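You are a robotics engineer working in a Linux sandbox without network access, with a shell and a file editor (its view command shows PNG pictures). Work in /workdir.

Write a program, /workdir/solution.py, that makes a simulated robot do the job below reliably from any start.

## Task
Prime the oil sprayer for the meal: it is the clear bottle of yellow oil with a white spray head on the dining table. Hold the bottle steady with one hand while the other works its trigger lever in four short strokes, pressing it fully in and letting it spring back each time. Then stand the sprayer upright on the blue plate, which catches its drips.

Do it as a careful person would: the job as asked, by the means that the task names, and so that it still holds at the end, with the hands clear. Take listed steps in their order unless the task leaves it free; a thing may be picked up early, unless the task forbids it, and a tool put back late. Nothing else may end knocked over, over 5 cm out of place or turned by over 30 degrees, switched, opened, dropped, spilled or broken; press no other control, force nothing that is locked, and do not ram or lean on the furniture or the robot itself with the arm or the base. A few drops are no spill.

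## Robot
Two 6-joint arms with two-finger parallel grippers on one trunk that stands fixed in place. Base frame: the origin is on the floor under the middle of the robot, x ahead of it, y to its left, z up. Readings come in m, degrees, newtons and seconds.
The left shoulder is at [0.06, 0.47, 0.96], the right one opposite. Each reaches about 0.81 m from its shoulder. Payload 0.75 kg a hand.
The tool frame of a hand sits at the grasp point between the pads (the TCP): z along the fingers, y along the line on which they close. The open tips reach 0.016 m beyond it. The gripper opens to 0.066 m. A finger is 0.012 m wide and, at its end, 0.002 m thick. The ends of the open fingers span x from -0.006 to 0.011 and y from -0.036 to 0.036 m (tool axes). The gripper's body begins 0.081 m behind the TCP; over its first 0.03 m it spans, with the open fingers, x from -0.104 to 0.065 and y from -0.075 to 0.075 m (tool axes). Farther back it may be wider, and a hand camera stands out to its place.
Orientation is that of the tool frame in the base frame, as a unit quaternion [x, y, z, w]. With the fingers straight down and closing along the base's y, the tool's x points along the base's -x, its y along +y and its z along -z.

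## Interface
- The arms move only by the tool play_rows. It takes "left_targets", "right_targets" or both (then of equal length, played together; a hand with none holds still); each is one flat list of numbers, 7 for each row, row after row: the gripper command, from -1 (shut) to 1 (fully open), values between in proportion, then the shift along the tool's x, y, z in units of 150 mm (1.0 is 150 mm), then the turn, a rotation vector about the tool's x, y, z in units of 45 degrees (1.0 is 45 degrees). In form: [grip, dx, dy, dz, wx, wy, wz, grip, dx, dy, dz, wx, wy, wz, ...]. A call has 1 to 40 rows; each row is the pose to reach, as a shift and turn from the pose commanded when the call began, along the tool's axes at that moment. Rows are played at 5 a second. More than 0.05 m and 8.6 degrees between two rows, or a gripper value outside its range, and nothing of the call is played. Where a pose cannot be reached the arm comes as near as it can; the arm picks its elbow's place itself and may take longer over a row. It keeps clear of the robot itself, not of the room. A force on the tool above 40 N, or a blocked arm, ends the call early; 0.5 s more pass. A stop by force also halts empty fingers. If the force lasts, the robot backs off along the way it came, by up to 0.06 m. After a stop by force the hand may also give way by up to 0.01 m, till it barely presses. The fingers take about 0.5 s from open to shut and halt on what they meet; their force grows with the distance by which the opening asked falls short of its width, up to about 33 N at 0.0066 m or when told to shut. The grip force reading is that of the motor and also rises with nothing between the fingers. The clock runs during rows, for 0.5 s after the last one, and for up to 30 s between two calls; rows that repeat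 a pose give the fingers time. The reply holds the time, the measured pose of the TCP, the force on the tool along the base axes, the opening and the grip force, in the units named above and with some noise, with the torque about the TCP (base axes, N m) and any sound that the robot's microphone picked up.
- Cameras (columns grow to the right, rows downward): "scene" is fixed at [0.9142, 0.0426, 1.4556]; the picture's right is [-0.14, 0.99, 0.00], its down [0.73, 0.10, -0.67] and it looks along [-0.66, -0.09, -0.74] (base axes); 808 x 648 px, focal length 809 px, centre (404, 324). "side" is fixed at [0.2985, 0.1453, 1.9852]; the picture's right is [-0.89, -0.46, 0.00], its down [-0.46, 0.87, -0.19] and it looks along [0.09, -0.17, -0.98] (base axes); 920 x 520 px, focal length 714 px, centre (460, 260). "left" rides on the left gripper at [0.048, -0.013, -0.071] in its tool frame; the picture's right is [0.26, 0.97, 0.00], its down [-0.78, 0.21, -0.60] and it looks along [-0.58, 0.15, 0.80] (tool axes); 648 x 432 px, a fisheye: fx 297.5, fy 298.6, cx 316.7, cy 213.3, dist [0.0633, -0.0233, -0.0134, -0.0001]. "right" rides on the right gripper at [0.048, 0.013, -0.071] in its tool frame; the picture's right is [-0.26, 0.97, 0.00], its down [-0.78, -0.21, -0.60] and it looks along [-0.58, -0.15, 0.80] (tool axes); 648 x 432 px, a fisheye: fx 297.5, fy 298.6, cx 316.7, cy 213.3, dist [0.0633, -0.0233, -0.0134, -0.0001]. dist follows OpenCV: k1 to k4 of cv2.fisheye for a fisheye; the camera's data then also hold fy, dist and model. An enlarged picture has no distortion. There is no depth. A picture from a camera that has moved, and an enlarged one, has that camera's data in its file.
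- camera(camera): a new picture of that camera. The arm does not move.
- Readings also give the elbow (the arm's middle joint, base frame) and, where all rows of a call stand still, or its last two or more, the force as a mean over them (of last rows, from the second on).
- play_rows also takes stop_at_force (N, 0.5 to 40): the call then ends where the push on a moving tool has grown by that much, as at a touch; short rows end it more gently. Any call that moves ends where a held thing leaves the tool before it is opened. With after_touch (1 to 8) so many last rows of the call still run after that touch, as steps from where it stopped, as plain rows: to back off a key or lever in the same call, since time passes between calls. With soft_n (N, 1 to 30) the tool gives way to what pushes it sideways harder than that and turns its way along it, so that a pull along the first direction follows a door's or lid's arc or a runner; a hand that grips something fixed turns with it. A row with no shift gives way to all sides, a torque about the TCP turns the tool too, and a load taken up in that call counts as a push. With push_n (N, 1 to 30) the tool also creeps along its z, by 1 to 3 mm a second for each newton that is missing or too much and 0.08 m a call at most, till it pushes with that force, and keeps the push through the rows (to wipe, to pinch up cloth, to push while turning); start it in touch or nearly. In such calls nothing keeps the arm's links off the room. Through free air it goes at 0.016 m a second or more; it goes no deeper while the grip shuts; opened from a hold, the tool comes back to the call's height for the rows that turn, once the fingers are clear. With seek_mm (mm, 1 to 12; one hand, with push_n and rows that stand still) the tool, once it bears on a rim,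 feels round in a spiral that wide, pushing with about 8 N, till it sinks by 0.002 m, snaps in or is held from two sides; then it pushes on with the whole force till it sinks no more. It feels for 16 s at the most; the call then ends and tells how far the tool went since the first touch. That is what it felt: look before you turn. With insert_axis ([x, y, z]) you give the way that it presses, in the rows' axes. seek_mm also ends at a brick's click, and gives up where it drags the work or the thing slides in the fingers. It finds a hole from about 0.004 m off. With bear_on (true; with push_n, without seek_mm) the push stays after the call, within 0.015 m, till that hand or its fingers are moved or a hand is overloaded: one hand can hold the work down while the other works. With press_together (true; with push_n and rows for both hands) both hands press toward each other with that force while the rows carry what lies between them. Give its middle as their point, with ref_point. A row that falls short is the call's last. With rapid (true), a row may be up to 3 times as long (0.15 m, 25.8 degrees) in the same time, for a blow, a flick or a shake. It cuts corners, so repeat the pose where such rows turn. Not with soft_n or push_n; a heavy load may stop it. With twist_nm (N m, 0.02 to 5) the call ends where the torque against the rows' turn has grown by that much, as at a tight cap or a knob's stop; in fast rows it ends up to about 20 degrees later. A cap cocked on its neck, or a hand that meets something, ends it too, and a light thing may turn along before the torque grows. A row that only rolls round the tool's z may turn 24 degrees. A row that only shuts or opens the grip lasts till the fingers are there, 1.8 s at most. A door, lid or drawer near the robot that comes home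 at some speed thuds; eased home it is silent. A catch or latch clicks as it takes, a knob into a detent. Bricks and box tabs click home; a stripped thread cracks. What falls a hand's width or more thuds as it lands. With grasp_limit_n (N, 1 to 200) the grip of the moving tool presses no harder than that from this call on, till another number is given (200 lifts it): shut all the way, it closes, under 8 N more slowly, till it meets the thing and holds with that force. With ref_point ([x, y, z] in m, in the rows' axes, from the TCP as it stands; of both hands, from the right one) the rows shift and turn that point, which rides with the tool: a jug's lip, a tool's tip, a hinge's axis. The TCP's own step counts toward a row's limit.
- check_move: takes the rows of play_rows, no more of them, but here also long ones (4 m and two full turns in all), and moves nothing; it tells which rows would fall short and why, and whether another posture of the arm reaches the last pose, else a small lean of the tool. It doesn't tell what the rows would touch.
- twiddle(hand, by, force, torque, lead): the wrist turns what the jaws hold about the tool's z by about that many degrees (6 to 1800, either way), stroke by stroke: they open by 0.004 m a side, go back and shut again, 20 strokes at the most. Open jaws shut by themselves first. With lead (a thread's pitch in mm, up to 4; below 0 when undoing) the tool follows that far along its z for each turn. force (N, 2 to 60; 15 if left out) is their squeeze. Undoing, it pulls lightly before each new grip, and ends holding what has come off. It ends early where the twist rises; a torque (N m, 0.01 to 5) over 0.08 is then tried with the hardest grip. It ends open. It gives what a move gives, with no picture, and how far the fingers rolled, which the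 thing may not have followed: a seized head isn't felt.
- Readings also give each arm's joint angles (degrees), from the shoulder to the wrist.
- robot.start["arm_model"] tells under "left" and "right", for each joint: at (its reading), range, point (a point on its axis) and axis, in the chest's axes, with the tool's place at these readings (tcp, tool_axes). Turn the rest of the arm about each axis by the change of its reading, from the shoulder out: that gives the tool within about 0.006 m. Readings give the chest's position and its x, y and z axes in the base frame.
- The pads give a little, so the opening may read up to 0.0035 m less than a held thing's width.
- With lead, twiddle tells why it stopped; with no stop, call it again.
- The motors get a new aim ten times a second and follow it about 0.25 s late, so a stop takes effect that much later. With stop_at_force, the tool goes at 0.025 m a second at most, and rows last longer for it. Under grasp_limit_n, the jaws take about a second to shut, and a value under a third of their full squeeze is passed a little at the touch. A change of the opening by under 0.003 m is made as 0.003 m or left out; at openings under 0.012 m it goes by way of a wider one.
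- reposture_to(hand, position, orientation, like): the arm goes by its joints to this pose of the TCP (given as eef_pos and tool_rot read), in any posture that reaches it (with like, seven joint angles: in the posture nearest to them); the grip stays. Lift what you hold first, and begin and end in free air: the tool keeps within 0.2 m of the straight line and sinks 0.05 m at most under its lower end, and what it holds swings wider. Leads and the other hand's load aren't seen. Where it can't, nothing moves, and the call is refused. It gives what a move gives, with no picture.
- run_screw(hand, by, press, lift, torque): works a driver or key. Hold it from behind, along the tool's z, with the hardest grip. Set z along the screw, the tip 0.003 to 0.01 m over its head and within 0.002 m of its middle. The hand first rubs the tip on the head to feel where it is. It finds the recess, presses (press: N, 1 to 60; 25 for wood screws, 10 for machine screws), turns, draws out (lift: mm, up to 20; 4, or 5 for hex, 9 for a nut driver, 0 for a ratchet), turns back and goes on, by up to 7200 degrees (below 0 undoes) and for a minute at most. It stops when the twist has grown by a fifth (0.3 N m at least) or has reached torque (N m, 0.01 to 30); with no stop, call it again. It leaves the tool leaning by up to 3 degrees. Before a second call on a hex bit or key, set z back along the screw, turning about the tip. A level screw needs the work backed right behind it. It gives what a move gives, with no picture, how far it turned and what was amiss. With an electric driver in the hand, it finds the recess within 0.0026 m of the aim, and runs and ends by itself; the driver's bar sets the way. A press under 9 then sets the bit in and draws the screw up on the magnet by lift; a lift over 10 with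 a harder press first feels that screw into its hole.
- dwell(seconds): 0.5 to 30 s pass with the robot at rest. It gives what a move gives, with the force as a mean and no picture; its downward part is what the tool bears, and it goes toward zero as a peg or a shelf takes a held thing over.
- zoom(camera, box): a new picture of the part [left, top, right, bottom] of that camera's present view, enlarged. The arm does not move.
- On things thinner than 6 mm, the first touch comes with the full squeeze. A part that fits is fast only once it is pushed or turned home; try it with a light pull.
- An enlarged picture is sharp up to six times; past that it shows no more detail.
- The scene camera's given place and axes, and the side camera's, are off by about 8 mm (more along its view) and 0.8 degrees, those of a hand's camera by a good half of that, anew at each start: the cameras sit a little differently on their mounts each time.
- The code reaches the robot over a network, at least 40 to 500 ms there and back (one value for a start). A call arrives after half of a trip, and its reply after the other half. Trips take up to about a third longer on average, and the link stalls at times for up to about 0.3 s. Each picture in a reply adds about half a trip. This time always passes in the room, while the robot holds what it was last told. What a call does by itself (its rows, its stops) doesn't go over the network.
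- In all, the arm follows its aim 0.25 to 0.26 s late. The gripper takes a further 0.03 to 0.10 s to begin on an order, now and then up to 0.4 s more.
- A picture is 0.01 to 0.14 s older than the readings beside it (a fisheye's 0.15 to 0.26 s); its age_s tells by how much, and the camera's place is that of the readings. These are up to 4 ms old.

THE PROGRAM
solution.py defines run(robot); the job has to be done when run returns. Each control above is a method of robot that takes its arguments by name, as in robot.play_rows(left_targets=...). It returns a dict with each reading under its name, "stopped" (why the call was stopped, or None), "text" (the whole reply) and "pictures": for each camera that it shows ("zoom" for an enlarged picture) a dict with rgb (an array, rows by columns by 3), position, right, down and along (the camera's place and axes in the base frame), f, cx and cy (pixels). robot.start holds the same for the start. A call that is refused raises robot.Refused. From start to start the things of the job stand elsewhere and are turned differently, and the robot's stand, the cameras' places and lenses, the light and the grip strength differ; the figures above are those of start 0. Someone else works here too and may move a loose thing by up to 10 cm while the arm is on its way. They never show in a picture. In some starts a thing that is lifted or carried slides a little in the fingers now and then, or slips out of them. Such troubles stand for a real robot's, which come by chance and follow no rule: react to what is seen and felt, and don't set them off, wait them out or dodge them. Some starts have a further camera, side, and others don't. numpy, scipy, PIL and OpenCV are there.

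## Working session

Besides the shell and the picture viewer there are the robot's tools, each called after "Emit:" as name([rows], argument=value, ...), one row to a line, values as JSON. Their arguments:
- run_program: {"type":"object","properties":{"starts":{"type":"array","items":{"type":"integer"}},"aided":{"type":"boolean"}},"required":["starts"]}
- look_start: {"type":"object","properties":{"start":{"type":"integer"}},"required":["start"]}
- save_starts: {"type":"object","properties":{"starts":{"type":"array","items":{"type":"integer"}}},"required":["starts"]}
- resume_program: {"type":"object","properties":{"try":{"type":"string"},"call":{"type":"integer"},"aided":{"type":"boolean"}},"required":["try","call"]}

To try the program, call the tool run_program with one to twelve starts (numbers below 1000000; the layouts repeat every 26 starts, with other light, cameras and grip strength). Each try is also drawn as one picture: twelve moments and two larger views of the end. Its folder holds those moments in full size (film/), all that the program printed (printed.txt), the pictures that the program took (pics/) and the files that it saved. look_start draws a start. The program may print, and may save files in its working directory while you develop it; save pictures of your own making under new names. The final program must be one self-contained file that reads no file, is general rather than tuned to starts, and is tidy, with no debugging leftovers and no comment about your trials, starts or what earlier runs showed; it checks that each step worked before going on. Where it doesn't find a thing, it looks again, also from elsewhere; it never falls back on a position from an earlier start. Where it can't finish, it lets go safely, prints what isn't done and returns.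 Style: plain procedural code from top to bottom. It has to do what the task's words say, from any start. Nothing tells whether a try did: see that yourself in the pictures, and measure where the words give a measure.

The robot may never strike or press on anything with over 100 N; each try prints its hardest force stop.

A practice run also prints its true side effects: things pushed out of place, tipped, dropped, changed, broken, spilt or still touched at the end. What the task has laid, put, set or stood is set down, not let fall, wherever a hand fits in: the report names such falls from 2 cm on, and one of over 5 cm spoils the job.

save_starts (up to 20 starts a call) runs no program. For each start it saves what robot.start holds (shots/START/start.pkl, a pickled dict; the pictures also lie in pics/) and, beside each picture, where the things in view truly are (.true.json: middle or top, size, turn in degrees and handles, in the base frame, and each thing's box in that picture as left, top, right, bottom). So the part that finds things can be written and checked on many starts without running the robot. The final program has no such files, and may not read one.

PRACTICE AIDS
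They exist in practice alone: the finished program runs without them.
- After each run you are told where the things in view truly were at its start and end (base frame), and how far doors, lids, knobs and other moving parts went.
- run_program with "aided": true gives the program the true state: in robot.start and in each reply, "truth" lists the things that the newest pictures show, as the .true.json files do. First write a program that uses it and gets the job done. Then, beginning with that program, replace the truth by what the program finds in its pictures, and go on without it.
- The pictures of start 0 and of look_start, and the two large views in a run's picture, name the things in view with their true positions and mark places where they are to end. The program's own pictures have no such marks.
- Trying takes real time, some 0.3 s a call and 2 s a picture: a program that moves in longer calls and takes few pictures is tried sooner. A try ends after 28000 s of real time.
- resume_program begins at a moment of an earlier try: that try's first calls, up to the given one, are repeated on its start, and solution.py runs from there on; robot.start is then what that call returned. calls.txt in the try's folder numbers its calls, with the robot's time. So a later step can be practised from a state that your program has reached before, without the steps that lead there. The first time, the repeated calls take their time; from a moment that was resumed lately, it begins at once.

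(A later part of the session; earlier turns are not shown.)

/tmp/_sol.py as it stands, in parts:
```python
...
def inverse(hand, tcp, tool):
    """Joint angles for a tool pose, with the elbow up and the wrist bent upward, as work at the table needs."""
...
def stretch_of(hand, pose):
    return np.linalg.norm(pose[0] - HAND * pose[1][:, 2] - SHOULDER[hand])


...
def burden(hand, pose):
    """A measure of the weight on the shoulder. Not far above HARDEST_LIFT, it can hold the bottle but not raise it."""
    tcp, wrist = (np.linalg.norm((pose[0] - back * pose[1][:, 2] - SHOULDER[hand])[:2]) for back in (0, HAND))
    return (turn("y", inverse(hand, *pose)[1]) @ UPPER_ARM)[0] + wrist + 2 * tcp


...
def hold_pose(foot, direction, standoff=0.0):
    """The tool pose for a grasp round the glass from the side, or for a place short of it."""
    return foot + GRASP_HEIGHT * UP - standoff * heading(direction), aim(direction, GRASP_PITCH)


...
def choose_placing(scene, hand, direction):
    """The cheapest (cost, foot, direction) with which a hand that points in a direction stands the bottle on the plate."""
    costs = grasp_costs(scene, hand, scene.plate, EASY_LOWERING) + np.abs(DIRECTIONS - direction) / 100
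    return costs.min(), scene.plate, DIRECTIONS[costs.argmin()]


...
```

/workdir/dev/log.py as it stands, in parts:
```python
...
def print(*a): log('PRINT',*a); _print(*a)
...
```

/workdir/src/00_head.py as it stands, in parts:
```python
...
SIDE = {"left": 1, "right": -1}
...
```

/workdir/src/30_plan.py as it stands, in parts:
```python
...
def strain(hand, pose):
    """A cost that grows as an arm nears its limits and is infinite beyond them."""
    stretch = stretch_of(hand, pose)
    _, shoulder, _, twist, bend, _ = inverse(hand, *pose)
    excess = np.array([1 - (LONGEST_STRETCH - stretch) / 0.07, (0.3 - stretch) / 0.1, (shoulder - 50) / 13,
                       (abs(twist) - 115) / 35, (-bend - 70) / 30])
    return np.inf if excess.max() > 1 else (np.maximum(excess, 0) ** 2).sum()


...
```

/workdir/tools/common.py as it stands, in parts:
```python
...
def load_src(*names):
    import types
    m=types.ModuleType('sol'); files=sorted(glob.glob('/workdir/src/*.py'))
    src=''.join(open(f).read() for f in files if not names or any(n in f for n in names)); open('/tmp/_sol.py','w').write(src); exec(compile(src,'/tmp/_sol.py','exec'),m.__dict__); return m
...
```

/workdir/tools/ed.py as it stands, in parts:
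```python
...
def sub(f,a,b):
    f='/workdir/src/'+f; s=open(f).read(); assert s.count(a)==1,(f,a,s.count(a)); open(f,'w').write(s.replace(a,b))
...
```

```bash
cd /workdir; grep -c REACH runs/03[5-9]*/log.txt runs/040*/log.txt | grep -v ':0'; grep -B3 -A2 REACH runs/03[5-9]*/log.txt runs/040*/log.txt | cut -c1-330 | head -120; cat dev/log.py
```

```text
runs/036_start16/log.txt:1
runs/038_start43/log.txt:2
runs/040_start51/log.txt:1
runs/036_start16/log.txt-      fit [76] foot [ 0.4991 -0.0343  0.7846] lean [-4.6  2.7] nz 176.6 q [0.58, 0.49, 1.18]
runs/036_start16/log.txt-      drive r [ 0.468 -0.012  0.896] F[-1 -1 -8] o0.0569 err [-0.3  0.2 -2.6] [-0.   0.2 -0. ] t303.4 [true (0.489,-0.028,0.783) nz 172 tilt 1 trig -0.0]
runs/036_start16/log.txt-      fit [77] foot [ 0.4748 -0.0179  0.7822] lean [-4.   2.1] nz 175.2 q [0.6, 0.51, 1.16]
runs/036_start16/log.txt:    REACH left hand out of reach, approached as far as the arm can: row 2 (row 2: joint 2 at its end (1 is at the shoulder); short by 0.005 m and 1.0 degrees)
runs/036_start16/log.txt-    drive l [0.557 0.053 0.951] F[-25  10   2] o0.0659 err [ -0.5  -1.  -10.6] [-0.   0.4  0.4] t305.2 [true (0.489,-0.028,0.783) nz 172 tilt 1 trig -0.0]
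runs/036_start16/log.txt-    drive l [0.56  0.055 0.947] F[22 -9 -6] o0.0659 err [  1.9   0.9 -14.7] [0.8 1.3 0.4] t307.0 [true (0.489,-0.027,0.784) nz 172 tilt 1 trig -0.0]
--
runs/038_start43/log.txt-    trigger_angle 18.27700275213755 grip point in tool [ 5.2  0.3 -3.4] axis [-53.3   5.7 -20.1] nozzle -91.2 [true (0.529,0.029,0.758) nz -1 tilt 5 trig 20.0] [46] push 30.0 F [32.0, 22.0] o0.058 
runs/038_start43/log.txt-PRINT Starting again: the trigger does not go fully in
runs/038_start43/log.txt->withdraw #118 left
runs/038_start43/log.txt:  REACH left hand out of reach, approached as far as the arm can: row 2 (row 2: joint 2 at its end (1 is at the shoulder); short by 0.007 m and 0.0 degrees)
runs/038_start43/log.txt-  drive l [ 0.626 -0.     0.935] F[-24  12   4] o0.0 err [-5.8  1.8 -0.3] [-0.5 -0.2  0.9] t198.5 [true (0.540,0.018,0.758) nz -3 tilt 6 trig -0.0]
runs/038_start43/log.txt-  drive l [0.617 0.088 0.928] F[13 -4 -4] o0.0 err [ 0.6  1.6 -6.8] [0.7 0.5 0.2] t201.9 [true (0.540,0.018,0.758) nz -3 tilt 6 trig -0.0]
--
runs/038_start43/log.txt-left_elbow: [0.273, 0.3929, 1.16
runs/038_start43/log.txt-  drive r [0.568 0.027 0.897] F[4 2 1] o0.0575 err [ 0.2  0.9 11.7] [ 0.  -1.   0.2] t215.9 [true (0.557,0.031,0.766) nz -2 tilt 3 trig -0.0]
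runs/038_start43/log.txt-  drive r [0.566 0.029 0.889] F[-28 -14   6] o0.0571 err [-2.   3.  14.4] [ 1.1 -0.8 -0.1] t218.7 [true (0.554,0.033,0.757) nz 0 tilt 5 trig -0.0]
runs/038_start43/log.txt:  REACH right hand out of reach, approached as far as the arm can: row 4 (row 4: joint 2 at its end (1 is at the shoulder); short by 0.006 m and 0.0 degrees)
runs/038_start43/log.txt-  drive r [0.565 0.03  0.888] F[18 13  7] o0.0571 err [-2.8  3.6 23.5] [ 1.5 -1.2  0.2] t220.2 [true (0.553,0.034,0.756) nz 1 tilt 6 trig -0.0]
runs/038_start43/log.txt-  travel r [0.564 0.031 0.889] F[-26 -15   0] o0.0571 err [-1.   1.4  0.2] q[31.5, 70.0, 0.0, 30.2, -105.9, -58.7, 97.4] t221.0
--
runs/040_start51/log.txt-  drive r [0.526 0.121 0.875] F[ 4  1 -3] o0.066 err [0.7 1.  3.2] [ 0.4 -0.2 -0.2] t195.3 [true (0.508,0.120,0.755) nz 145 tilt 0 trig -0.0]
runs/040_start51/log.txt-  fit [48] foot [0.5213 0.1194 0.7522] lean [-0.4 -2.8] nz 138.8 q [0.47, 0.64, 1.16]
runs/040_start51/log.txt->withdraw #113 right
runs/040_start51/log.txt:  REACH right hand out of reach, approached as far as the arm can: row 3 (row 3: the arm can't take that pose from this posture; short by 0.008 m and 0.0 degrees)
runs/040_start51/log.txt-  drive r [0.516 0.11  0.866] F[  7   8 -17] o0.066 err [42.7 62.  -8.8] [-1.1  0.2  0.9] t197.7 [true (0.508,0.120,0.755) nz 145 tilt 0 trig -0.0]
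runs/040_start51/log.txt-  travel r [0.487 0.062 1.108] F[16 19 -4] o0.066 err [  3.2   1.5 -18.3] q[50.2, 28.3, 0.0, 77.6, -14.3, -14.6, 10.6] t199.8


# ======== dev logging
import pickle, time as _time, traceback
np.set_printoptions(suppress=True,linewidth=200)
LOG=open('log.txt','w'); DATA=[]; TRUTH={}; STACK=[]
_print=print
def log(*a): LOG.write('  '*len(STACK)+' '.join(map(str,a))+'\n'); LOG.flush()
def print(*a): log('PRINT',*a); _print(*a)
def tr():
    o=TRUTH.get('oil sprayer')
    if not o: return ''
    a=np.radians(o['yaw']); return f"[true ({o['centre'][0]+0.004*np.cos(a):.3f},{o['centre'][1]+0.004*np.sin(a):.3f},{o['foot_top_z'][0]:.3f}) nz {wrap(o['yaw']+180):.0f} tilt {o.get('tilt')} trig {TRUTH.get('oil sprayer trigger',{}).get('now')}]"
_call=call; NCALL=[0]
def call(job,name,**k):
    r=_call(job,name,**k); NCALL[0]+=1
    TRUTH.update({t['name']:t for t in r.get('truth',[])})
    if r.get('stopped'): log('STOPPED',name,r['stopped'],'|',r.get('text','')[:300])
    if name=='camera':
        pic=dict(r['pictures'][k['camera']]); cv2.imwrite(f'd{len(DATA):03d}.png',pic.pop('rgb')[:,:,::-1],[cv2.IMWRITE_PNG_COMPRESSION,1]); log(f'pic {len(DATA)}',k['camera']) if 0 else None
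        DATA.append(dict(n=NCALL[0],tag='/'.join(STACK),cam=k['camera'],pic=pic,readings={a:b for a,b in job.readings.items() if a not in('pictures','arm_model')},truth=dict(TRUTH),held=getattr(job,'held',None),holder=getattr(job,'holder',None),gains=job.gains,mounts=job.mounts))
    else:
        t=r.get('text','')
        for l in t.split('\n'):
            if 'out of reach' in l: log('REACH',l)
        if 'sound' in t.lower() or 'microphone' in t.lower(): log('SOUND',[l for l in t.split('\n') if 'sound' in l.lower() or 'microphone' in l.lower()])
    return r
def _wrap(name,after=None):
    f=globals()[name]
    def g(*a,**k):
        log(f'>{name} #{NCALL[0]}',*[np.round(x,3) if isinstance(x,(np.ndarray,float)) else x for x in a if isinstance(x,(str,int,float,np.ndarray,np.integer))]); STACK.append(name)
        try: r=f(*a,**k)
        except Trouble as e: raise
        finally: STACK.pop()
        if after: log(f'<{name}',after(r,*a))
        return r
    globals()[name]=g
def _after(name,after):
    f=globals()[name]
    def g(*a,**k):
        r=f(*a,**k); log(name,after(r,*a,**k)); return r
    globals()[name]=g
def ps(p): return f'[{len(DATA)-1}] None' if p is None else f"[{len(DATA)-1}] foot {np.round(p['foot'],4)} lean {np.round(np.degrees(p['axes'][:2,2]),1)} nz {azimuth(p['axes'][:,0]):.1f} q {([round(float(v),2) for v in p.get('quality',{}).values()])}"
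def hs(job,h): return f"{h[0]} {np.round(job.readings[h+'_eef_pos'],3)} F{np.round(job.readings[h+'_force']).astype(int)} o{job.readings[h+'_opening']}"
def inh(job): 
    a=job.held['axes']; return f"grip point in tool {np.round((job.held['foot']+GRASP_HEIGHT*a[:,2])*1e3,1)} axis {np.round(np.degrees(a[:,2]),1)} nozzle {np.degrees(np.arctan2(a[1,0],a[2,0])):.1f}"
_after('drive',lambda r,job,h,g,*a,**k:f"{hs(job,h)} err {np.round(-pose_error(job,h,g)[0]*1e3,1)} {np.round(-np.degrees(pose_error(job,h,g)[1]),1)} t{job.readings['t']} {tr()}")
_after('travel',lambda r,job,h,g,*a:f"{hs(job,h)} err {np.round(-pose_error(job,h,forward(h,g))[0]*1e3,1)} q{job.readings[h+'_joint angles']} t{job.readings['t']}")
_after('set_grip',lambda r,job,h,g:f"{hs(job,h)} {tr()}")
_after('search_sprayer',lambda r,*a:ps(r))
_fit=fit_sprayer
def fit_sprayer(*a):
    r=_fit(*a); DATA[-1].setdefault('fits',[]).append(dict(start=a[1],args=a[2:],result=r))
    if 'survey' not in STACK and 'prime' not in STACK or 'approach_trigger' in STACK or merit(r)<2.1 and 'survey' not in STACK: log('fit',ps(r))
    return r
_after('search_plate',lambda r,*a:f"{None if r is None else np.round(r,3)} 0.99 true {TRUTH.get('side plate',{}).get('centre')}")
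_after('plan_grasp',lambda r,*a:str(r).replace('np.float64','').replace('np.int64',''))
_after('trigger_angle',lambda r,job:f"{r} {inh(job)} {tr()} [{len(DATA)-1}] push {job.push:.1f} F {[np.round(np.linalg.norm(job.readings[h+'_force'])) .item() for h in SIDE]} o{job.readings[job.holder+'_opening']} ")
_mh=measure_hold
def measure_hold(job):
    r=_mh(job)
    if 'prime' not in STACK: log('hold',inh(job),f"z{held_foot(job)[2]:.3f}",tr())
    return r
_dr=drive; JOINTS=[]
def drive(job,h,g,*a,**k):
    q0=joints_of(job,h); trim=job.trim[h].copy(); r=_dr(job,h,g,*a,**k)
    JOINTS.append(dict(hand=h,q0=q0,goal=inverse(h,*g),q=joints_of(job,h),trim=trim,holder=job.holder==h,tag='/'.join(STACK)))
    return r

_wrap('survey',lambda s,job:'None' if not s else f"foot {np.round(s.foot,3)} nz {s.nozzle} plate {np.round(s.plate,3)} obst {len(s.obstacles)} {tr()}")
_wrap('grasp',lambda r,job,*a:f"{inh(job)} shift {np.round(job.shift,3)} {tr()}")
_wrap('approach_trigger',lambda r,*a:np.round(r[0],4))
for n in ('carry','prime','set_down','straighten','withdraw','stroke','release'): _wrap(n)
_run=run
def run(robot):
    TRUTH.update({t['name']:t for t in robot.start.get('truth',[])}); t0=_time.process_time()
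    try: _run(robot)
    except Exception as e: log(traceback.format_exc()); _print('EXC',repr(e)[:200])
    log('END calls',NCALL[0],'cpu',round(_time.process_time()-t0,1),tr())
    pickle.dump(DATA,open('data.pkl','wb')); pickle.dump(JOINTS,open('joints.pkl','wb'))
_wrap('draw_in')
_ss=spare_shoulder
def spare_shoulder(job,h,g):
    r=_ss(job,h,g)
    if overburdened(job,h): log('burden',round(burden(h,pose_of(job,h)),3),'eased',np.round((r[0]-g[0])*1e3,1),'shoulder',joints_of(job,h)[1].round(1),'->',inverse(h,*r)[1].round(1))
    return r
_after('has_moved',lambda r,job:r)
_after('sight_trigger',lambda r,*a:ps(r))
```

```bash
cd /workdir; grep -n -A22 '>release' runs/040_start51/log.txt | cut -c1-260 | head -40; tail -c 1200 runs/040_start51/calls.txt; grep -n 'plan_grasp\|<survey' runs/040_start51/log.txt | cut -c1-250; cat tools/t_wd.py; cat tools/t_station.py
```

```text
38:>release #22
39-  travel r [ 0.532 -0.062  0.854] F[-3 -5 -2] o0.0576 err [-0.1  0.2  0.1] q[45.6, 43.1, 0.0, 98.2, 24.3, -38.7, -15.4] t39.4
40-  set_grip r [ 0.532 -0.061  0.853] F[-3 -2  1] o0.066 [true (0.519,-0.052,0.750) nz 148 tilt 1 trig -0.0]
41-  fit [11] foot [ 0.5284 -0.0623  0.7451] lean [ 1.2 -0.3] nz 148.0 q [0.58, 0.54, 1.17]
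42->withdraw #25 right
43-  drive r [ 0.454 -0.105  0.854] F[-2 -1 -1] o0.066 err [-0.2  1.4  1.1] [-0.1 -0.4  0. ] t44.9 [true (0.519,-0.051,0.750) nz 148 tilt 0 trig -0.0]
44-  travel r [ 0.456 -0.105  1.121] F[-2  1 -9] o0.066 err [ 0.5 -0.1  4.1] q[49.5, 8.6, 0.0, 115.9, 24.6, -50.5, -10.5] t46.3
45->survey #27
46-  travel r [ 0.298 -0.283  1.189] F[ 1  1 -8] o0.066 err [-2.8 -1.6  7.6] q[39.9, -18.9, 0.0, 86.6, -2.7, 92.9, 9.5] t50.0
47-  search_sprayer [12] foot [ 0.5143 -0.042   0.7549] lean [-0.8  2.2] nz 0.0 q [0.91, 0.51, 1.61]
48-  search_sprayer [13] foot [ 0.5066 -0.0356  0.7331] lean [2.2 0.2] nz -0.0 q [0.91, 0.55, 1.64]
49-  search_sprayer [14] None
50-  search_plate [0.502 0.124 0.75 ] 0.99 true [0.51, 0.12, 0.761]
51-<survey foot [ 0.517 -0.047  0.75 ] nz 152 plate [0.502 0.124 0.75 ] obst 48 [true (0.519,-0.051,0.750) nz 148 tilt 0 trig -0.0]
52-plan_grasp namespace(hand='right', grasp=(60), foot=array([ 0.477, -0.051,  0.75 ]), direction=(82.5), final=True, cost=(3.878606117996628))
53->grasp #31 right 60
54-  travel r [ 0.476 -0.155  1.145] F[0 3 7] o0.066 err [ 0.8 -0.8  0.7] q[26.9, -0.6, 0.0, 111.6, -59.1, -32.8, 35.9] t59.2
55-  travel r [ 0.45  -0.169  0.884] F[3 2 6] o0.066 err [ 2.1 -0.5  1.5] q[26.8, 19.6, 0.0, 123.3, -59.1, -33.1, 36.1] t60.5
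56-  fit [15] foot [ 0.5155 -0.0437  0.7531] lean [-0.6  1.8] nz 0.0 q [0.91, 0.49, 1.6]
57-  fit [15] foot [ 0.5179 -0.0478  0.7489] lean [-0.2  1.1] nz 0.0 q [0.91, 0.49, 1.61]
58-  search_sprayer [15] foot [ 0.5179 -0.0478  0.7489] lean [-0.2  1.1] nz 0.0 q [0.91, 0.49, 1.61]
59-  has_moved False
60-  fit [16] foot [ 0.5421 -0.0589  0.7511] lean [-0.5 -0.7] nz 152.0 q [0.65, 0.68, 1.63]
--
161:>release #108
162-  travel r [0.522 0.122 0.872] F[ 4  0 -2] o0.0558 err [-0.   0.2  0.2] q[51.3, 59.6, 0.0, 51.5, -134.7, -4.0, 132.2] t190.8
163-  set_grip r [0.522 0.122 0.871] F[-4 -1  4] o0.066 [true (0.508,0.119,0.755) nz 145 tilt 0 trig -0.0]
164-  fit [47] foot [0.5206 0.1186 0.7529] lean [-0.2 -2.8] nz 138.8 q [0.56, 0.59, 1.2]
165-  drive r [0.526 0.121 0.875] F[ 4  1 -3] o0.066 err [0.7 1.  3.2] [ 0.4 -0.2 -0.2] t195.3 [true (0.508,0.120,0.755) nz 145 tilt 0 trig -0.0]
166-  fit [48] foot [0.5213 0.1194 0.7522] lean [-0.4 -2.8] nz 138.8 q [0.47, 0.64, 1.16]
167->withdraw #113 right
168-  REACH right hand out of reach, approached as far as the arm can: row 3 (row 3: the arm can't take that pose from this posture; short by 0.008 m and 0.0 degrees)
169-  drive r [0.516 0.11  0.866] F[  7   8 -17] o0.066 err [42.7 62.  -8.8] [-1.1  0.2  0.9] t197.7 [true (0.508,0.120,0.755) nz 145 tilt 0 trig -0.0]
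170-  travel r [0.487 0.062 1.108] F[16 19 -4] o0.066 err [  3.2   1.5 -18.3] q[50.2, 28.3, 0.0, 77.6, -14.3, -14.6, 10.6] t199.8
171->survey #115
172-  travel r [ 0.298 -0.284  1.188] F[5 6 5] o0.066 err [-3.1 -3.   6.2] q[40.1, -19.0, 0.0, 86.9, -3.2, 93.0, 10.0] t202.8
173-  search_sprayer [49] None
174-  search_sprayer [50] None
175-  search_sprayer [51] None
176-  travel r [ 0.351 -0.297  1.183] F[-11  -5 -14] o0.066 err [0.2 0.5 2.3] q[29.1, -3.0, 0.0, 69.6, 2.8, 107.9, -29.5] t206.3
to
88 151.0 s play_rows
89 154.3 s play_rows
90 154.5 s camera
91 158.1 s play_rows
92 158.2 s camera
93 161.8 s play_rows
94 162.0 s camera
95 165.6 s play_rows
96 165.7 s camera
97 169.3 s play_rows
98 169.5 s camera
99 174.3 s reposture_to
100 174.5 s camera
101 176.0 s camera
102 177.2 s camera
103 177.6 s camera
104 180.5 s play_rows
105 182.6 s play_rows
106 184.7 s play_rows
107 187.0 s play_rows
108 189.9 s play_rows
109 190.8 s reposture_to
110 192.5 s play_rows
111 192.7 s camera
112 195.3 s play_rows
113 195.5 s camera
114 197.7 s play_rows
115 199.8 s reposture_to
116 202.8 s reposture_to
117 203.0 s camera
118 203.4 s camera
119 204.7 s camera
120 206.3 s reposture_to
121 207.7 s reposture_to
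122 207.9 s camera
123 208.3 s camera
124 209.6 s camera
125 211.1 s reposture_to
126 212.4 s reposture_to
127 212.6 s camera
128 212.9 s camera
129 214.3 s camera
130 216.7 s reposture_to
131 218.5 s reposture_to
132 218.7 s camera
133 219.1 s camera
134 220.4 s camera
135 222.0 s reposture_to
136 223.4 s reposture_to
137 223.5 s camera
138 223.9 s camera
139 225.3 s camera
140 226.8 s reposture_to
141 228.1 s reposture_to
142 228.3 s camera
143 228.6 s camera
144 230.4 s camera
8:<survey foot [ 0.515 -0.047  0.75 ] nz 120 plate [0.502 0.124 0.75 ] obst 50 [true (0.518,-0.052,0.750) nz 148 tilt 0 trig -0.0]
9:plan_grasp namespace(hand='right', grasp=(30), foot=array([ 0.477, -0.051,  0.75 ]), direction=(82.5), final=True, cost=(3.878606117996628))
51:<survey foot [ 0.517 -0.047  0.75 ] nz 152 plate [0.502 0.124 0.75 ] obst 48 [true (0.519,-0.051,0.750) nz 148 tilt 0 trig -0.0]
52:plan_grasp namespace(hand='right', grasp=(60), foot=array([ 0.477, -0.051,  0.75 ]), direction=(82.5), final=True, cost=(3.878606117996628))
85:<survey foot [ 0.478 -0.053  0.75 ] nz 168 plate [0.502 0.124 0.75 ] obst 40 [true (0.480,-0.058,0.788) nz 170 tilt 1 trig -0.0]
150:<survey foot [0.502 0.118 0.75 ] nz 144 plate [0.502 0.124 0.75 ] obst 44 [true (0.505,0.119,0.785) nz 145 tilt 1 trig -0.0]
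187:<survey None
205:<survey None
# how far the bottle moves when the hand opens and withdraws
import sys,re,numpy as np
A=[]
for r in sys.argv[1:]:
    L=open(r+'/log.txt').read().split('\n')
    def T(l): m=re.search(r'true \((\S+),(\S+),(\S+)\) nz (\S+) tilt (\S+)',l); return np.array([float(x) for x in m.groups()]) if m else None
    for i,l in enumerate(L):
        if l.startswith('>release'):
            j=next(k for k in range(i,len(L)) if L[k].startswith('>withdraw')); P=[T(x) for x in L[i:j] if T(x) is not None]
            a,b=P[-1],T(L[j+1]); c=next(T(x) for x in L[i::-1] if T(x) is not None); d=np.linalg.norm((a-b)[:2])*1e3; A.append((d,np.linalg.norm((a-c)[:2])*1e3,c[4],len(P)-1))
            if d>4 or c[4]>6 or len(P)>3: print(r[5:],i,f'open {A[-1][1]:.0f} centrings {len(P)-1} withdraw {d:.0f} mm turn {(b[3]-a[3]+180)%360-180:.0f} tilt {c[4]:.0f}>{a[4]:.0f}>{b[4]:.0f}',re.search(r'err.*?\]',L[j+1])[0])
A=np.array(A); print(len(A),np.percentile(A,[50,75,90,95,100],axis=0).round(0).T.tolist())
import sys,time; sys.path.insert(0,'/workdir/tools')
from common import *
from multiprocessing import Pool
S=load_src(); SC=pickle.load(open('/workdir/exp/scenes.pkl','rb'))
def one(i):
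    s,T=load_start(i); f,nz=true_foot(T); pl=SC[i]['plate']
    sc=S.SimpleNamespace(nozzle=nz,home=SC[i]['foot'],**SC[i]); line=f'{i:2d} {sc.foot[:2].round(2)} P{pl[:2].round(2)}'
    for step in range(4):
        p=S.plan_grasp(sc,False,[])
        line+=f" | {p.hand[0]} {p.grasp}>{p.direction:.0f} {'PLATE' if np.allclose(p.foot,pl) else p.foot[:2].round(2)} c{p.cost:.1f}"
        if p.final:
            skew=S.wrap(sc.nozzle-p.grasp); sp=S.upright(p.foot+S.HOVER*S.UP,p.direction+skew)
            line+=f" skew {skew:.0f} presser {S.stretch_of(S.OTHER[p.hand],S.press_pose(sp,skew)):.3f} holder {S.stretch_of(p.hand,S.hold_pose(p.foot+S.HOVER*S.UP,p.direction)):.3f} lev {S.leverage(p.foot,p.direction+90):.2f}"; break
        sc.foot=p.foot; sc.nozzle+=p.direction-p.grasp
    return line
with Pool(2) as p: print('\n'.join(p.map(one,range(26))))
```

```bash
cd /workdir; ls runs | tail -30; cat tools/t_plan.py; cat tools/common.py
```

```text
038_start37
038_start38
038_start41
038_start43
038_start49
038_start50
039_start31
039_start37
039_start43
039_start51
039_start52
039_start53
039_start54
039_start61
039_start65
039_start66
039_start68
039_start72
040_start51
040_start55
040_start56
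040_start57
040_start58
040_start59
040_start60
040_start62
040_start63
040_start64
040_start67
040_start68
import sys,time; sys.path.insert(0,'/workdir/tools')
from common import *
from multiprocessing import Pool
S=load_src(); SC=pickle.load(open('/workdir/exp/scenes.pkl','rb'))
def one(i):
    s,T=load_start(i); f,nz=true_foot(T); pl=SC[i]['plate']
    sc=S.SimpleNamespace(nozzle=nz,home=SC[i]['foot'],**SC[i]); line=f'{i:2d} {sc.foot[:2].round(2)} P{pl[:2].round(2)} n{len(S.spare_spots(sc))}'; t0=time.time()
    B=lambda h,f,d:S.burden(h,S.hold_pose(f,d))
    for step in range(4):
        p=S.plan_grasp(sc,False,[])
        line+=f" | {p.hand[0]} {p.grasp}>{p.direction:.0f} {'PLATE' if np.allclose(p.foot,pl) else p.foot[:2].round(2)} c{p.cost:.1f} B{B(p.hand,sc.foot,p.grasp):.2f}>{B(p.hand,p.foot,p.direction):.2f}"
        if p.final:
            c,_,d=S.choose_placing(sc,p.hand,p.direction); line+=f" put {d} B{B(p.hand,pl,d):.2f}"; break
        sc.foot=p.foot; sc.nozzle+=p.direction-p.grasp
    return line+f' {(time.time()-t0)/(step+1):.0f}s'
with Pool(2) as p: print('\n'.join(p.map(one,range(26))))
import pickle,json,numpy as np,cv2,glob,os
def load_start(i):
    s=pickle.load(open(f'/workdir/shots/{i}/start.pkl','rb')); t={}
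    for c in s['pictures']:
        for th in json.load(open(f'/workdir/shots/{i}/pics/000_{c}.true.json'))['things']: t[th['name']]=th
    return s,t
def load_pic(path):
    p=json.load(open(path[:-4]+'.json')); p={k:(np.array(v) if isinstance(v,list) else v) for k,v in p.items()}
    p['rgb']=cv2.imread(path)[:,:,::-1].copy(); return p
def proj(p,X):
    d=np.asarray(X,float)-p['position']; x,y,z=d@p['right'],d@p['down'],d@p['along']
    if p.get('model')=='fisheye':
        r=np.hypot(x,y)+1e-12; t=np.arctan2(r,z); k=p['dist']; td=t*(1+k[0]*t**2+k[1]*t**4+k[2]*t**6+k[3]*t**8)
        return np.stack([p['cx']+p['f']*td*x/r,p['cy']+p['fy']*td*y/r],-1)
    z=np.maximum(z,1e-3)
    return np.stack([p['cx']+p['f']*x/z,p['cy']+p.get('fy',p['f'])*y/z],-1)
def montage(ims,cols,path):
    h,w=ims[0].shape[:2]; ims=[cv2.resize(i,(w,h)) if i.shape[:2]!=(h,w) else i for i in ims]
    while len(ims)%cols: ims.append(np.zeros_like(ims[0]))
    cv2.imwrite(path,np.vstack([np.hstack(ims[r:r+cols]) for r in range(0,len(ims),cols)]))
def wire(im,pic,O,taz,R=np.eye(3),col=(0,0,255),s=1):
    a=np.radians(taz); n=np.array([np.cos(a),np.sin(a),0]); m=np.array([-n[1],n[0],0]); th=np.linspace(0,2*np.pi,60)
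    def dr(P): cv2.polylines(im,[np.round(((proj(pic,O+P@R.T)+0.5)*s-0.5)*8).astype(np.int32)],False,col,1,cv2.LINE_AA,3)
    for r,z in ((0.027,0.006),(0.027,0.095),(0.0225,0.135),(0.0235,0.172),(0.0235,0.232)): dr(np.stack([r*np.cos(th),r*np.sin(th),0*th+z],1))
    for seg in ([(0.031,0,0.22),(0.046,0,0.18),(0.051,0,0.166)],[(0,.009,.24),(.038,.009,.24),(.038,-.009,.24),(0,-.009,.24)]): dr(np.array([q[0]*n+q[1]*m+[0,0,q[2]] for q in seg]))
def load_src(*names):
    import types
    m=types.ModuleType('sol'); files=sorted(glob.glob('/workdir/src/*.py'))
    src=''.join(open(f).read() for f in files if not names or any(n in f for n in names)); open('/tmp/_sol.py','w').write(src); exec(compile(src,'/tmp/_sol.py','exec'),m.__dict__); return m
def draw(S,view,pose,names=('oil','head','nozzle','trigger'),s=1,im=None):
    if im is None: im=cv2.resize((view['rgb'][:,:,::-1]*255).astype(np.uint8),None,fx=s,fy=s,interpolation=cv2.INTER_CUBIC)
    for n in names:
        P,_=S.placed_outline(view,pose,n)
        if len(P):
            for uv,ok in zip(S.project(view,P),S.in_sight(view,P)): cv2.circle(im,tuple(np.round(((uv+0.5)*s-0.5)*8).astype(int).tolist()),8,(0,0,255) if ok else (255,0,0),-1,cv2.LINE_AA,3)
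    return im
def true_foot(t):
    o=t['oil sprayer']; a=np.radians(o['yaw']); return np.array([o['centre'][0]+0.004*np.cos(a),o['centre'][1]+0.004*np.sin(a),o['foot_top_z'][0]]),(o['yaw']+360)%360-180
def collected():
    out={}
    for f in sorted(glob.glob('/workdir/runs/00[89]_start*/data.pkl')):
        d=pickle.load(open(f,'rb'))
        if len(d)>5: out[int(f.split('start')[1].split('/')[0])]={(e['tag'],e['cam']):e for e in d}
    return dict(sorted(out.items()))
def views_of(S,d):
    """calibrated views for one collected start"""
    gains={c:S.colour_gains(d['start',c]['pic']['rgb']) for c in('left','right','scene')}; mounts={}; V={}
    def pose(e,h): r=e['readings']; return np.array(r[h+'_eef_pos']),S.Rotation.from_quat(r[h+'_tool_rot']).as_matrix(),r[h+'_opening']
    for h in('left','right'): mounts[h]=S.calibrate_mount(S.make_view(d['start',h]['pic'],gains[h]),*pose(d['start',h],h))
    for (tag,c),e in d.items():
        v=S.make_view(e['pic'],gains[c]); V[tag,c]=v if c=='scene' else S.mounted(v,mounts[c],*pose(e,c))
    return V
def view_of(S,e):
    v=S.make_view(pic_of(e),e['gains'][e['cam']]); h=e['cam']
    if h=='scene': return v
    return S.mounted(v,e['mounts'][h],*pose_e(S,e,h),e['readings'][h+'_opening'])
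def pose_e(S,e,h): r=e['readings']; return np.array(r[h+'_eef_pos']),S.Rotation.from_quat(r[h+'_tool_rot']).as_matrix()
def run_data(path):
    D=pickle.load(open(path+'/data.pkl','rb'))
    for i,e in enumerate(D):
        if isinstance(e,dict) and 'pic' in e and 'rgb' not in e['pic']: e['file']=f'{path}/d{i:03d}.png'
    return D
def pic_of(e): return dict(e['pic'],rgb=cv2.imread(e['file'])[:,:,::-1].copy()) if 'file' in e else e['pic']
```

```bash
cd /workdir; cat > tools/t_bend.py <<'EOF'
import sys; sys.path.insert(0,'/workdir/tools')
from common import *
S=load_src(); SC=pickle.load(open('/workdir/exp/scenes.pkl','rb'))
for i in range(26):
    sc=S.SimpleNamespace(nozzle=0,home=SC[i]['foot'],**SC[i]); line=f'{i:2d} P{sc.plate[:2].round(2)}'
    for h in S.SIDE:
        c,_,d=S.choose_placing(sc,h,-90*S.SIDE[h]); P=S.hold_pose(sc.plate,d); q=S.inverse(h,*P)
        line+=f' | {h[0]} c{c:.1f} dir {d} base {q[0]:.0f} stretch {S.stretch_of(h,P):.3f} B{S.burden(h,P):.2f} tw {q[3]:.0f} bend {q[4]:.0f}' if np.isfinite(c) else f' | {h[0]} inf'
    print(line)
EOF
python tools/t_bend.py
# smallest bends met in real runs
python - <<'EOF'
import pickle,glob,numpy as np
for f in sorted(glob.glob('/workdir/runs/03[6-9]*/joints.pkl')+glob.glob('/workdir/runs/040*/joints.pkl')):
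    J=pickle.load(open(f,'rb')); b=[(abs(j['q'][4]),j['tag'],j['hand'],j['q'].round()) for j in J]; m=min(b,key=lambda x:x[0])
    if m[0]<16: print(f.split('/')[3],round(m[0],1),m[1:])
EOF
```

```text
 0 P[0.52 0.08] | l c0.0 dir -90 base -23 stretch 0.505 B1.99 tw 87 bend -63 | r c0.5 dir 55 base 48 stretch 0.527 B2.24 tw -19 bend -21
 1 P[0.55 0.03] | l c0.2 dir -75 base -30 stretch 0.514 B2.11 tw 73 bend -45 | r c0.3 dir 60 base 40 stretch 0.516 B2.19 tw -45 bend -28
 2 P[0.54 0.04] | l c0.1 dir -80 base -29 stretch 0.507 B2.06 tw 77 bend -51 | r c0.3 dir 65 base 40 stretch 0.517 B2.18 tw -52 bend -31
 3 P[0.5  0.07] | l c0.0 dir -90 base -25 stretch 0.485 B1.93 tw 84 bend -61 | r c0.3 dir 70 base 44 stretch 0.517 B2.18 tw -53 bend -32
 4 P[0.52 0.06] | l c0.0 dir -90 base -25 stretch 0.513 B2.02 tw 87 bend -62 | r c0.4 dir 60 base 45 stretch 0.521 B2.21 tw -36 bend -25
 5 P[0.52 0.12] | l c0.0 dir -90 base -19 stretch 0.486 B1.90 tw 89 bend -66 | r c4.3 dir 55 base 51 stretch 0.558 B2.34 tw -15 bend -13
 6 P[0.49 0.12] | l c0.0 dir -90 base -20 stretch 0.457 B1.81 tw 86 bend -66 | r c1.2 dir 55 base 54 stretch 0.541 B2.29 tw -3 bend -17
 7 P[0.51 0.09] | l c0.0 dir -90 base -23 stretch 0.492 B1.94 tw 87 bend -63 | r c0.5 dir 60 base 48 stretch 0.530 B2.24 tw -33 bend -22
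 8 P[0.51 0.12] | l c0.0 dir -90 base -20 stretch 0.482 B1.89 tw 88 bend -66 | r c2.3 dir 55 base 51 stretch 0.549 B2.31 tw -13 bend -15
 9 P[0.47 0.11] | l c0.0 dir -90 base -22 stretch 0.441 B1.77 tw 83 bend -64 | r c0.3 dir 65 base 51 stretch 0.521 B2.21 tw -34 bend -24
10 P[ 0.48 -0.02] | l c0.0 dir -90 base -35 stretch 0.511 B2.06 tw 80 bend -53 | r c0.0 dir 90 base 32 stretch 0.493 B1.99 tw -80 bend -56
11 P[0.46 0.06] | l c0.0 dir -90 base -28 stretch 0.455 B1.84 tw 79 bend -60 | r c0.1 dir 85 base 42 stretch 0.515 B2.12 tw -72 bend -44
12 P[0.51 0.06] | l c0.0 dir -90 base -26 stretch 0.506 B2.00 tw 86 bend -61 | r c0.3 dir 65 base 43 stretch 0.515 B2.18 tw -46 bend -29
13 P[0.51 0.25] | l c0.1 dir -85 base -4 stretch 0.435 B1.67 tw 93 bend -73 | r inf
14 P[0.48 0.03] | l c0.0 dir -90 base -31 stretch 0.489 B1.97 tw 80 bend -57 | r c0.1 dir 85 base 37 stretch 0.506 B2.08 tw -74 bend -48
15 P[0.56 0.08] | l c0.1 dir -80 base -23 stretch 0.512 B2.06 tw 82 bend -55 | r c4.0 dir 50 base 47 stretch 0.556 B2.34 tw -13 bend -14
16 P[ 0.51 -0.07] | l c0.3 dir -65 base -45 stretch 0.521 B2.20 tw 45 bend -28 | r c0.0 dir 90 base 24 stretch 0.492 B1.95 tw -85 bend -62
17 P[0.53 0.09] | l c0.0 dir -90 base -22 stretch 0.511 B2.00 tw 89 bend -64 | r c0.9 dir 50 base 50 stretch 0.538 B2.28 tw -1 bend -18
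18 P[0.46 0.17] | l c0.0 dir -90 base -15 stretch 0.417 B1.65 tw 87 bend -69 | r c5.5 dir 60 base 57 stretch 0.562 B2.36 tw -13 bend -12
19 P[ 0.54 -0.03] | l c0.3 dir -65 base -39 stretch 0.512 B2.16 tw 52 bend -32 | r c0.1 dir 80 base 30 stretch 0.514 B2.09 tw -77 bend -50
20 P[ 0.54 -0.02] | l c0.3 dir -70 base -37 stretch 0.517 B2.16 tw 62 bend -37 | r c0.2 dir 80 base 30 stretch 0.517 B2.10 tw -77 bend -49
21 P[ 0.5  -0.01] | l c0.1 dir -85 base -34 stretch 0.516 B2.09 tw 78 bend -50 | r c0.1 dir 85 base 32 stretch 0.507 B2.06 tw -78 bend -52
22 P[0.49 0.22] | l c0.1 dir -85 base -7 stretch 0.423 B1.66 tw 90 bend -71 | r inf
23 P[0.52 0.02] | l c0.1 dir -85 base -30 stretch 0.511 B2.06 tw 80 bend -53 | r c0.2 dir 75 base 37 stretch 0.509 B2.12 tw -66 bend -41
24 P[0.51 0.07] | l c0.0 dir -90 base -25 stretch 0.496 B1.97 tw 85 bend -61 | r c0.3 dir 65 base 45 stretch 0.518 B2.19 tw -45 bend -28
25 P[0.51 0.13] | l c0.0 dir -90 base -19 stretch 0.475 B1.86 tw 88 bend -66 | r c3.5 dir 55 base 52 stretch 0.554 B2.33 tw -10 bend -14
036_start16 11.0 ('straighten', 'right', array([ 44.,  34.,  91., -76., -11.,  59.]))
036_start8 4.2 ('carry', 'right', array([ 50.,  53.,  59., -84.,  -4.,  81.]))
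038_start29 13.7 ('carry', 'right', array([ 46.,  47.,  74., -65., -14.,  59.]))
038_start33 12.0 ('carry', 'right', array([ 46.,  50.,  70., -39., -12.,  34.]))
038_start41 1.1 ('carry', 'right', array([ 48.,  56.,  55., -83.,  -1.,  81.]))
038_start50 15.8 ('carry', 'right', array([ 47.,  50.,  73., -26., -16.,  19.]))
039_start51 3.1 ('set_down', 'right', array([  51.,   59.,   54., -122.,   -3.,  119.]))
040_start51 3.7 ('withdraw', 'right', array([ 51.,  57.,  58., -88.,  -4.,  84.]))
040_start57 5.1 ('carry', 'right', array([ 53.,  57.,  56.,  41.,  -5., -42.]))
040_start60 3.1 ('set_down', 'right', array([ 51.,  55.,  58., -96.,  -3.,  94.]))
040_start67 8.3 ('carry', 'right', array([ 46.,  56.,  56., -61.,  -8.,  56.]))
```

```bash
cd /workdir; export OMP_NUM_THREADS=1 OPENBLAS_NUM_THREADS=1; cat tools/ed.py; time python tools/t_plan.py > /tmp/plan_old.txt; python - <<'EOF'
import sys; sys.path.insert(0,'/workdir/tools')
from ed import *
sub('30_plan.py','''    """A cost that grows as an arm nears its limits and is infinite beyond them."""''','''    """A cost that grows as an arm nears its limits or a straight wrist, and is infinite beyond them."""''')
sub('30_plan.py','''(abs(twist) - 115) / 35, (-bend - 70) / 30])''','''(abs(twist) - 115) / 35, (-bend - 70) / 30, (bend + 24) / 8])''')
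EOF
python tools/t_plan.py > /tmp/plan_new.txt; diff <(sed 's/ [0-9]*s$//' /tmp/plan_old.txt) <(sed 's/ [0-9]*s$//' /tmp/plan_new.txt); python tools/t_bend.py | cut -d'|' -f1,3
```

```text
import re
def sub(f,a,b):
    f='/workdir/src/'+f; s=open(f).read(); assert s.count(a)==1,(f,a,s.count(a)); open(f,'w').write(s.replace(a,b))
def func(f,name,text):
    """replace a whole top-level function (text '' deletes it)"""
    f='/workdir/src/'+f; s=open(f).read(); m=re.search(r'^def '+name+r'\(.*?(?=^\S|\Z)(?<=\n)',s[:],re.S|re.M)
    i=s.index('\ndef '+name+'(')+1; j=re.search(r'\n\n\n(?=\S)|\Z',s[i:]).start()+i
    open(f,'w').write(s[:i]+text.strip('\n')+(s[j:] if j<len(s) else '\n') if text else s[:i]+s[j+3:])
1c1
<  0 [ 0.5  -0.11] P[0.52 0.08] n30 | r 55>80 [ 0.5 -0.1] c3.6 B1.75>1.84 put 55 B2.24
---
>  0 [ 0.5  -0.11] P[0.52 0.08] n30 | r 55>80 [ 0.5 -0.1] c3.7 B1.75>1.84 put 60 B2.24
6,9c6,9
<  5 [ 0.64 -0.17] P[0.52 0.12] n36 | r -5>95 [ 0.49 -0.13] c9.3 B2.07>1.84 | r -20>82 [ 0.49 -0.05] c6.0 B1.84>1.92 put 55 B2.34
<  6 [ 0.54 -0.04] P[0.49 0.12] n29 | r 75>82 [ 0.46 -0.05] c3.2 B2.05>1.85 put 55 B2.29
<  7 [ 0.56 -0.11] P[0.51 0.09] n33 | r -15>90 [ 0.49 -0.16] c6.2 B2.02>1.74 | r -25>80 [ 0.49 -0.09] c2.9 B1.77>1.83 put 60 B2.24
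<  8 [ 0.61 -0.13] P[0.51 0.12] n36 | r 45>82 [ 0.49 -0.06] c3.9 B1.99>1.90 put 55 B2.31
---
>  5 [ 0.64 -0.17] P[0.52 0.12] n36 | r 0>65 [ 0.49 -0.05] c10.0 B2.06>1.87 | l -55>-95 [ 0.49 -0.05] c6.9 B2.11>2.21 put -95 B1.92
>  6 [ 0.54 -0.04] P[0.49 0.12] n29 | r 75>82 [ 0.46 -0.05] c3.6 B2.05>1.85 put 65 B2.29
>  7 [ 0.56 -0.11] P[0.51 0.09] n33 | r -15>90 [ 0.49 -0.16] c6.2 B2.02>1.74 | r -25>80 [ 0.49 -0.09] c2.9 B1.77>1.83 put 65 B2.25
>  8 [ 0.61 -0.13] P[0.51 0.12] n36 | r 45>82 [ 0.49 -0.06] c4.6 B1.99>1.90 put 65 B2.32
16c16
< 15 [ 0.54 -0.17] P[0.56 0.08] n34 | r -20>85 [ 0.54 -0.17] c11.3 B1.87>1.88 | r -20>82 [ 0.51 -0.09] c8.2 B1.87>1.90 put 50 B2.34
---
> 15 [ 0.54 -0.17] P[0.56 0.08] n34 | r -20>85 [ 0.54 -0.17] c12.3 B1.87>1.88 | r -20>82 [ 0.51 -0.09] c9.3 B1.87>1.90 put 60 B2.35
18c18
< 17 [ 0.54 -0.14] P[0.53 0.09] n3 | r 85>-20 [ 0.54 -0.14] c8.6 B1.89>1.91 | r 85>85 [ 0.53 -0.08] c5.5 B1.89>2.00 put 50 B2.28
---
> 17 [ 0.54 -0.14] P[0.53 0.09] n3 | r 85>-20 [ 0.54 -0.14] c8.8 B1.89>1.91 | r 85>85 [ 0.53 -0.08] c5.8 B1.89>2.00 put 60 B2.28
22c22
< 21 [ 0.67 -0.13] P[ 0.5  -0.01] n40 | r 30>10 [ 0.58 -0.16] c10.0 B2.19>1.88 | r 60>88 [ 0.49 -0.02] c0.8 B1.91>2.00 put 85 B2.06
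---
> 21 [ 0.67 -0.13] P[ 0.5  -0.01] n40 | r 35>15 [ 0.58 -0.16] c10.6 B2.19>1.87 | r 60>88 [ 0.49 -0.02] c0.8 B1.91>2.00 put 85 B2.06
26c26
< 25 [ 0.52 -0.05] P[0.51 0.13] n29 | r 60>82 [ 0.48 -0.05] c5.2 B1.94>1.91 put 55 B2.33
---
> 25 [ 0.52 -0.05] P[0.51 0.13] n29 | r 60>82 [ 0.48 -0.05] c6.1 B1.94>1.91 put 65 B2.34
 0 P[0.52 0.08] | r c0.5 dir 60 base 46 stretch 0.530 B2.24 tw -36 bend -23
 1 P[0.55 0.03] | r c0.3 dir 60 base 40 stretch 0.516 B2.19 tw -45 bend -28
 2 P[0.54 0.04] | r c0.3 dir 65 base 40 stretch 0.517 B2.18 tw -52 bend -31
 3 P[0.5  0.07] | r c0.3 dir 70 base 44 stretch 0.517 B2.18 tw -53 bend -32
 4 P[0.52 0.06] | r c0.4 dir 60 base 45 stretch 0.521 B2.21 tw -36 bend -25
 5 P[0.52 0.12] | r c5.4 dir 65 base 48 stretch 0.564 B2.35 tw -58 bend -20
 6 P[0.49 0.12] | r c1.5 dir 65 base 50 stretch 0.546 B2.29 tw -43 bend -21
 7 P[0.51 0.09] | r c0.6 dir 65 base 46 stretch 0.535 B2.25 tw -48 bend -25
 8 P[0.51 0.12] | r c3.0 dir 65 base 48 stretch 0.555 B2.32 tw -53 bend -21
 9 P[0.47 0.11] | r c0.4 dir 70 base 50 stretch 0.526 B2.22 tw -47 bend -27
10 P[ 0.48 -0.02] | r c0.0 dir 90 base 32 stretch 0.493 B1.99 tw -80 bend -56
11 P[0.46 0.06] | r c0.1 dir 85 base 42 stretch 0.515 B2.12 tw -72 bend -44
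12 P[0.51 0.06] | r c0.3 dir 65 base 43 stretch 0.515 B2.18 tw -46 bend -29
13 P[0.51 0.25] | r inf
14 P[0.48 0.03] | r c0.1 dir 85 base 37 stretch 0.506 B2.08 tw -74 bend -48
15 P[0.56 0.08] | r c5.1 dir 60 base 43 stretch 0.562 B2.35 tw -56 bend -20
16 P[ 0.51 -0.07] | r c0.0 dir 90 base 24 stretch 0.492 B1.95 tw -85 bend -62
17 P[0.53 0.09] | r c1.2 dir 60 base 46 stretch 0.542 B2.28 tw -41 bend -21
18 P[0.46 0.17] | r inf
19 P[ 0.54 -0.03] | r c0.1 dir 80 base 30 stretch 0.514 B2.09 tw -77 bend -50
20 P[ 0.54 -0.02] | r c0.2 dir 80 base 30 stretch 0.517 B2.10 tw -77 bend -49
21 P[ 0.5  -0.01] | r c0.1 dir 85 base 32 stretch 0.507 B2.06 tw -78 bend -52
22 P[0.49 0.22] | r inf
23 P[0.52 0.02] | r c0.2 dir 75 base 37 stretch 0.509 B2.12 tw -66 bend -41
24 P[0.51 0.07] | r c0.3 dir 65 base 45 stretch 0.518 B2.19 tw -45 bend -28
25 P[0.51 0.13] | r c4.5 dir 65 base 49 stretch 0.560 B2.34 tw -53 bend -19
real	1m24.988s
user	2m35.456s
sys	0m0.289s
```

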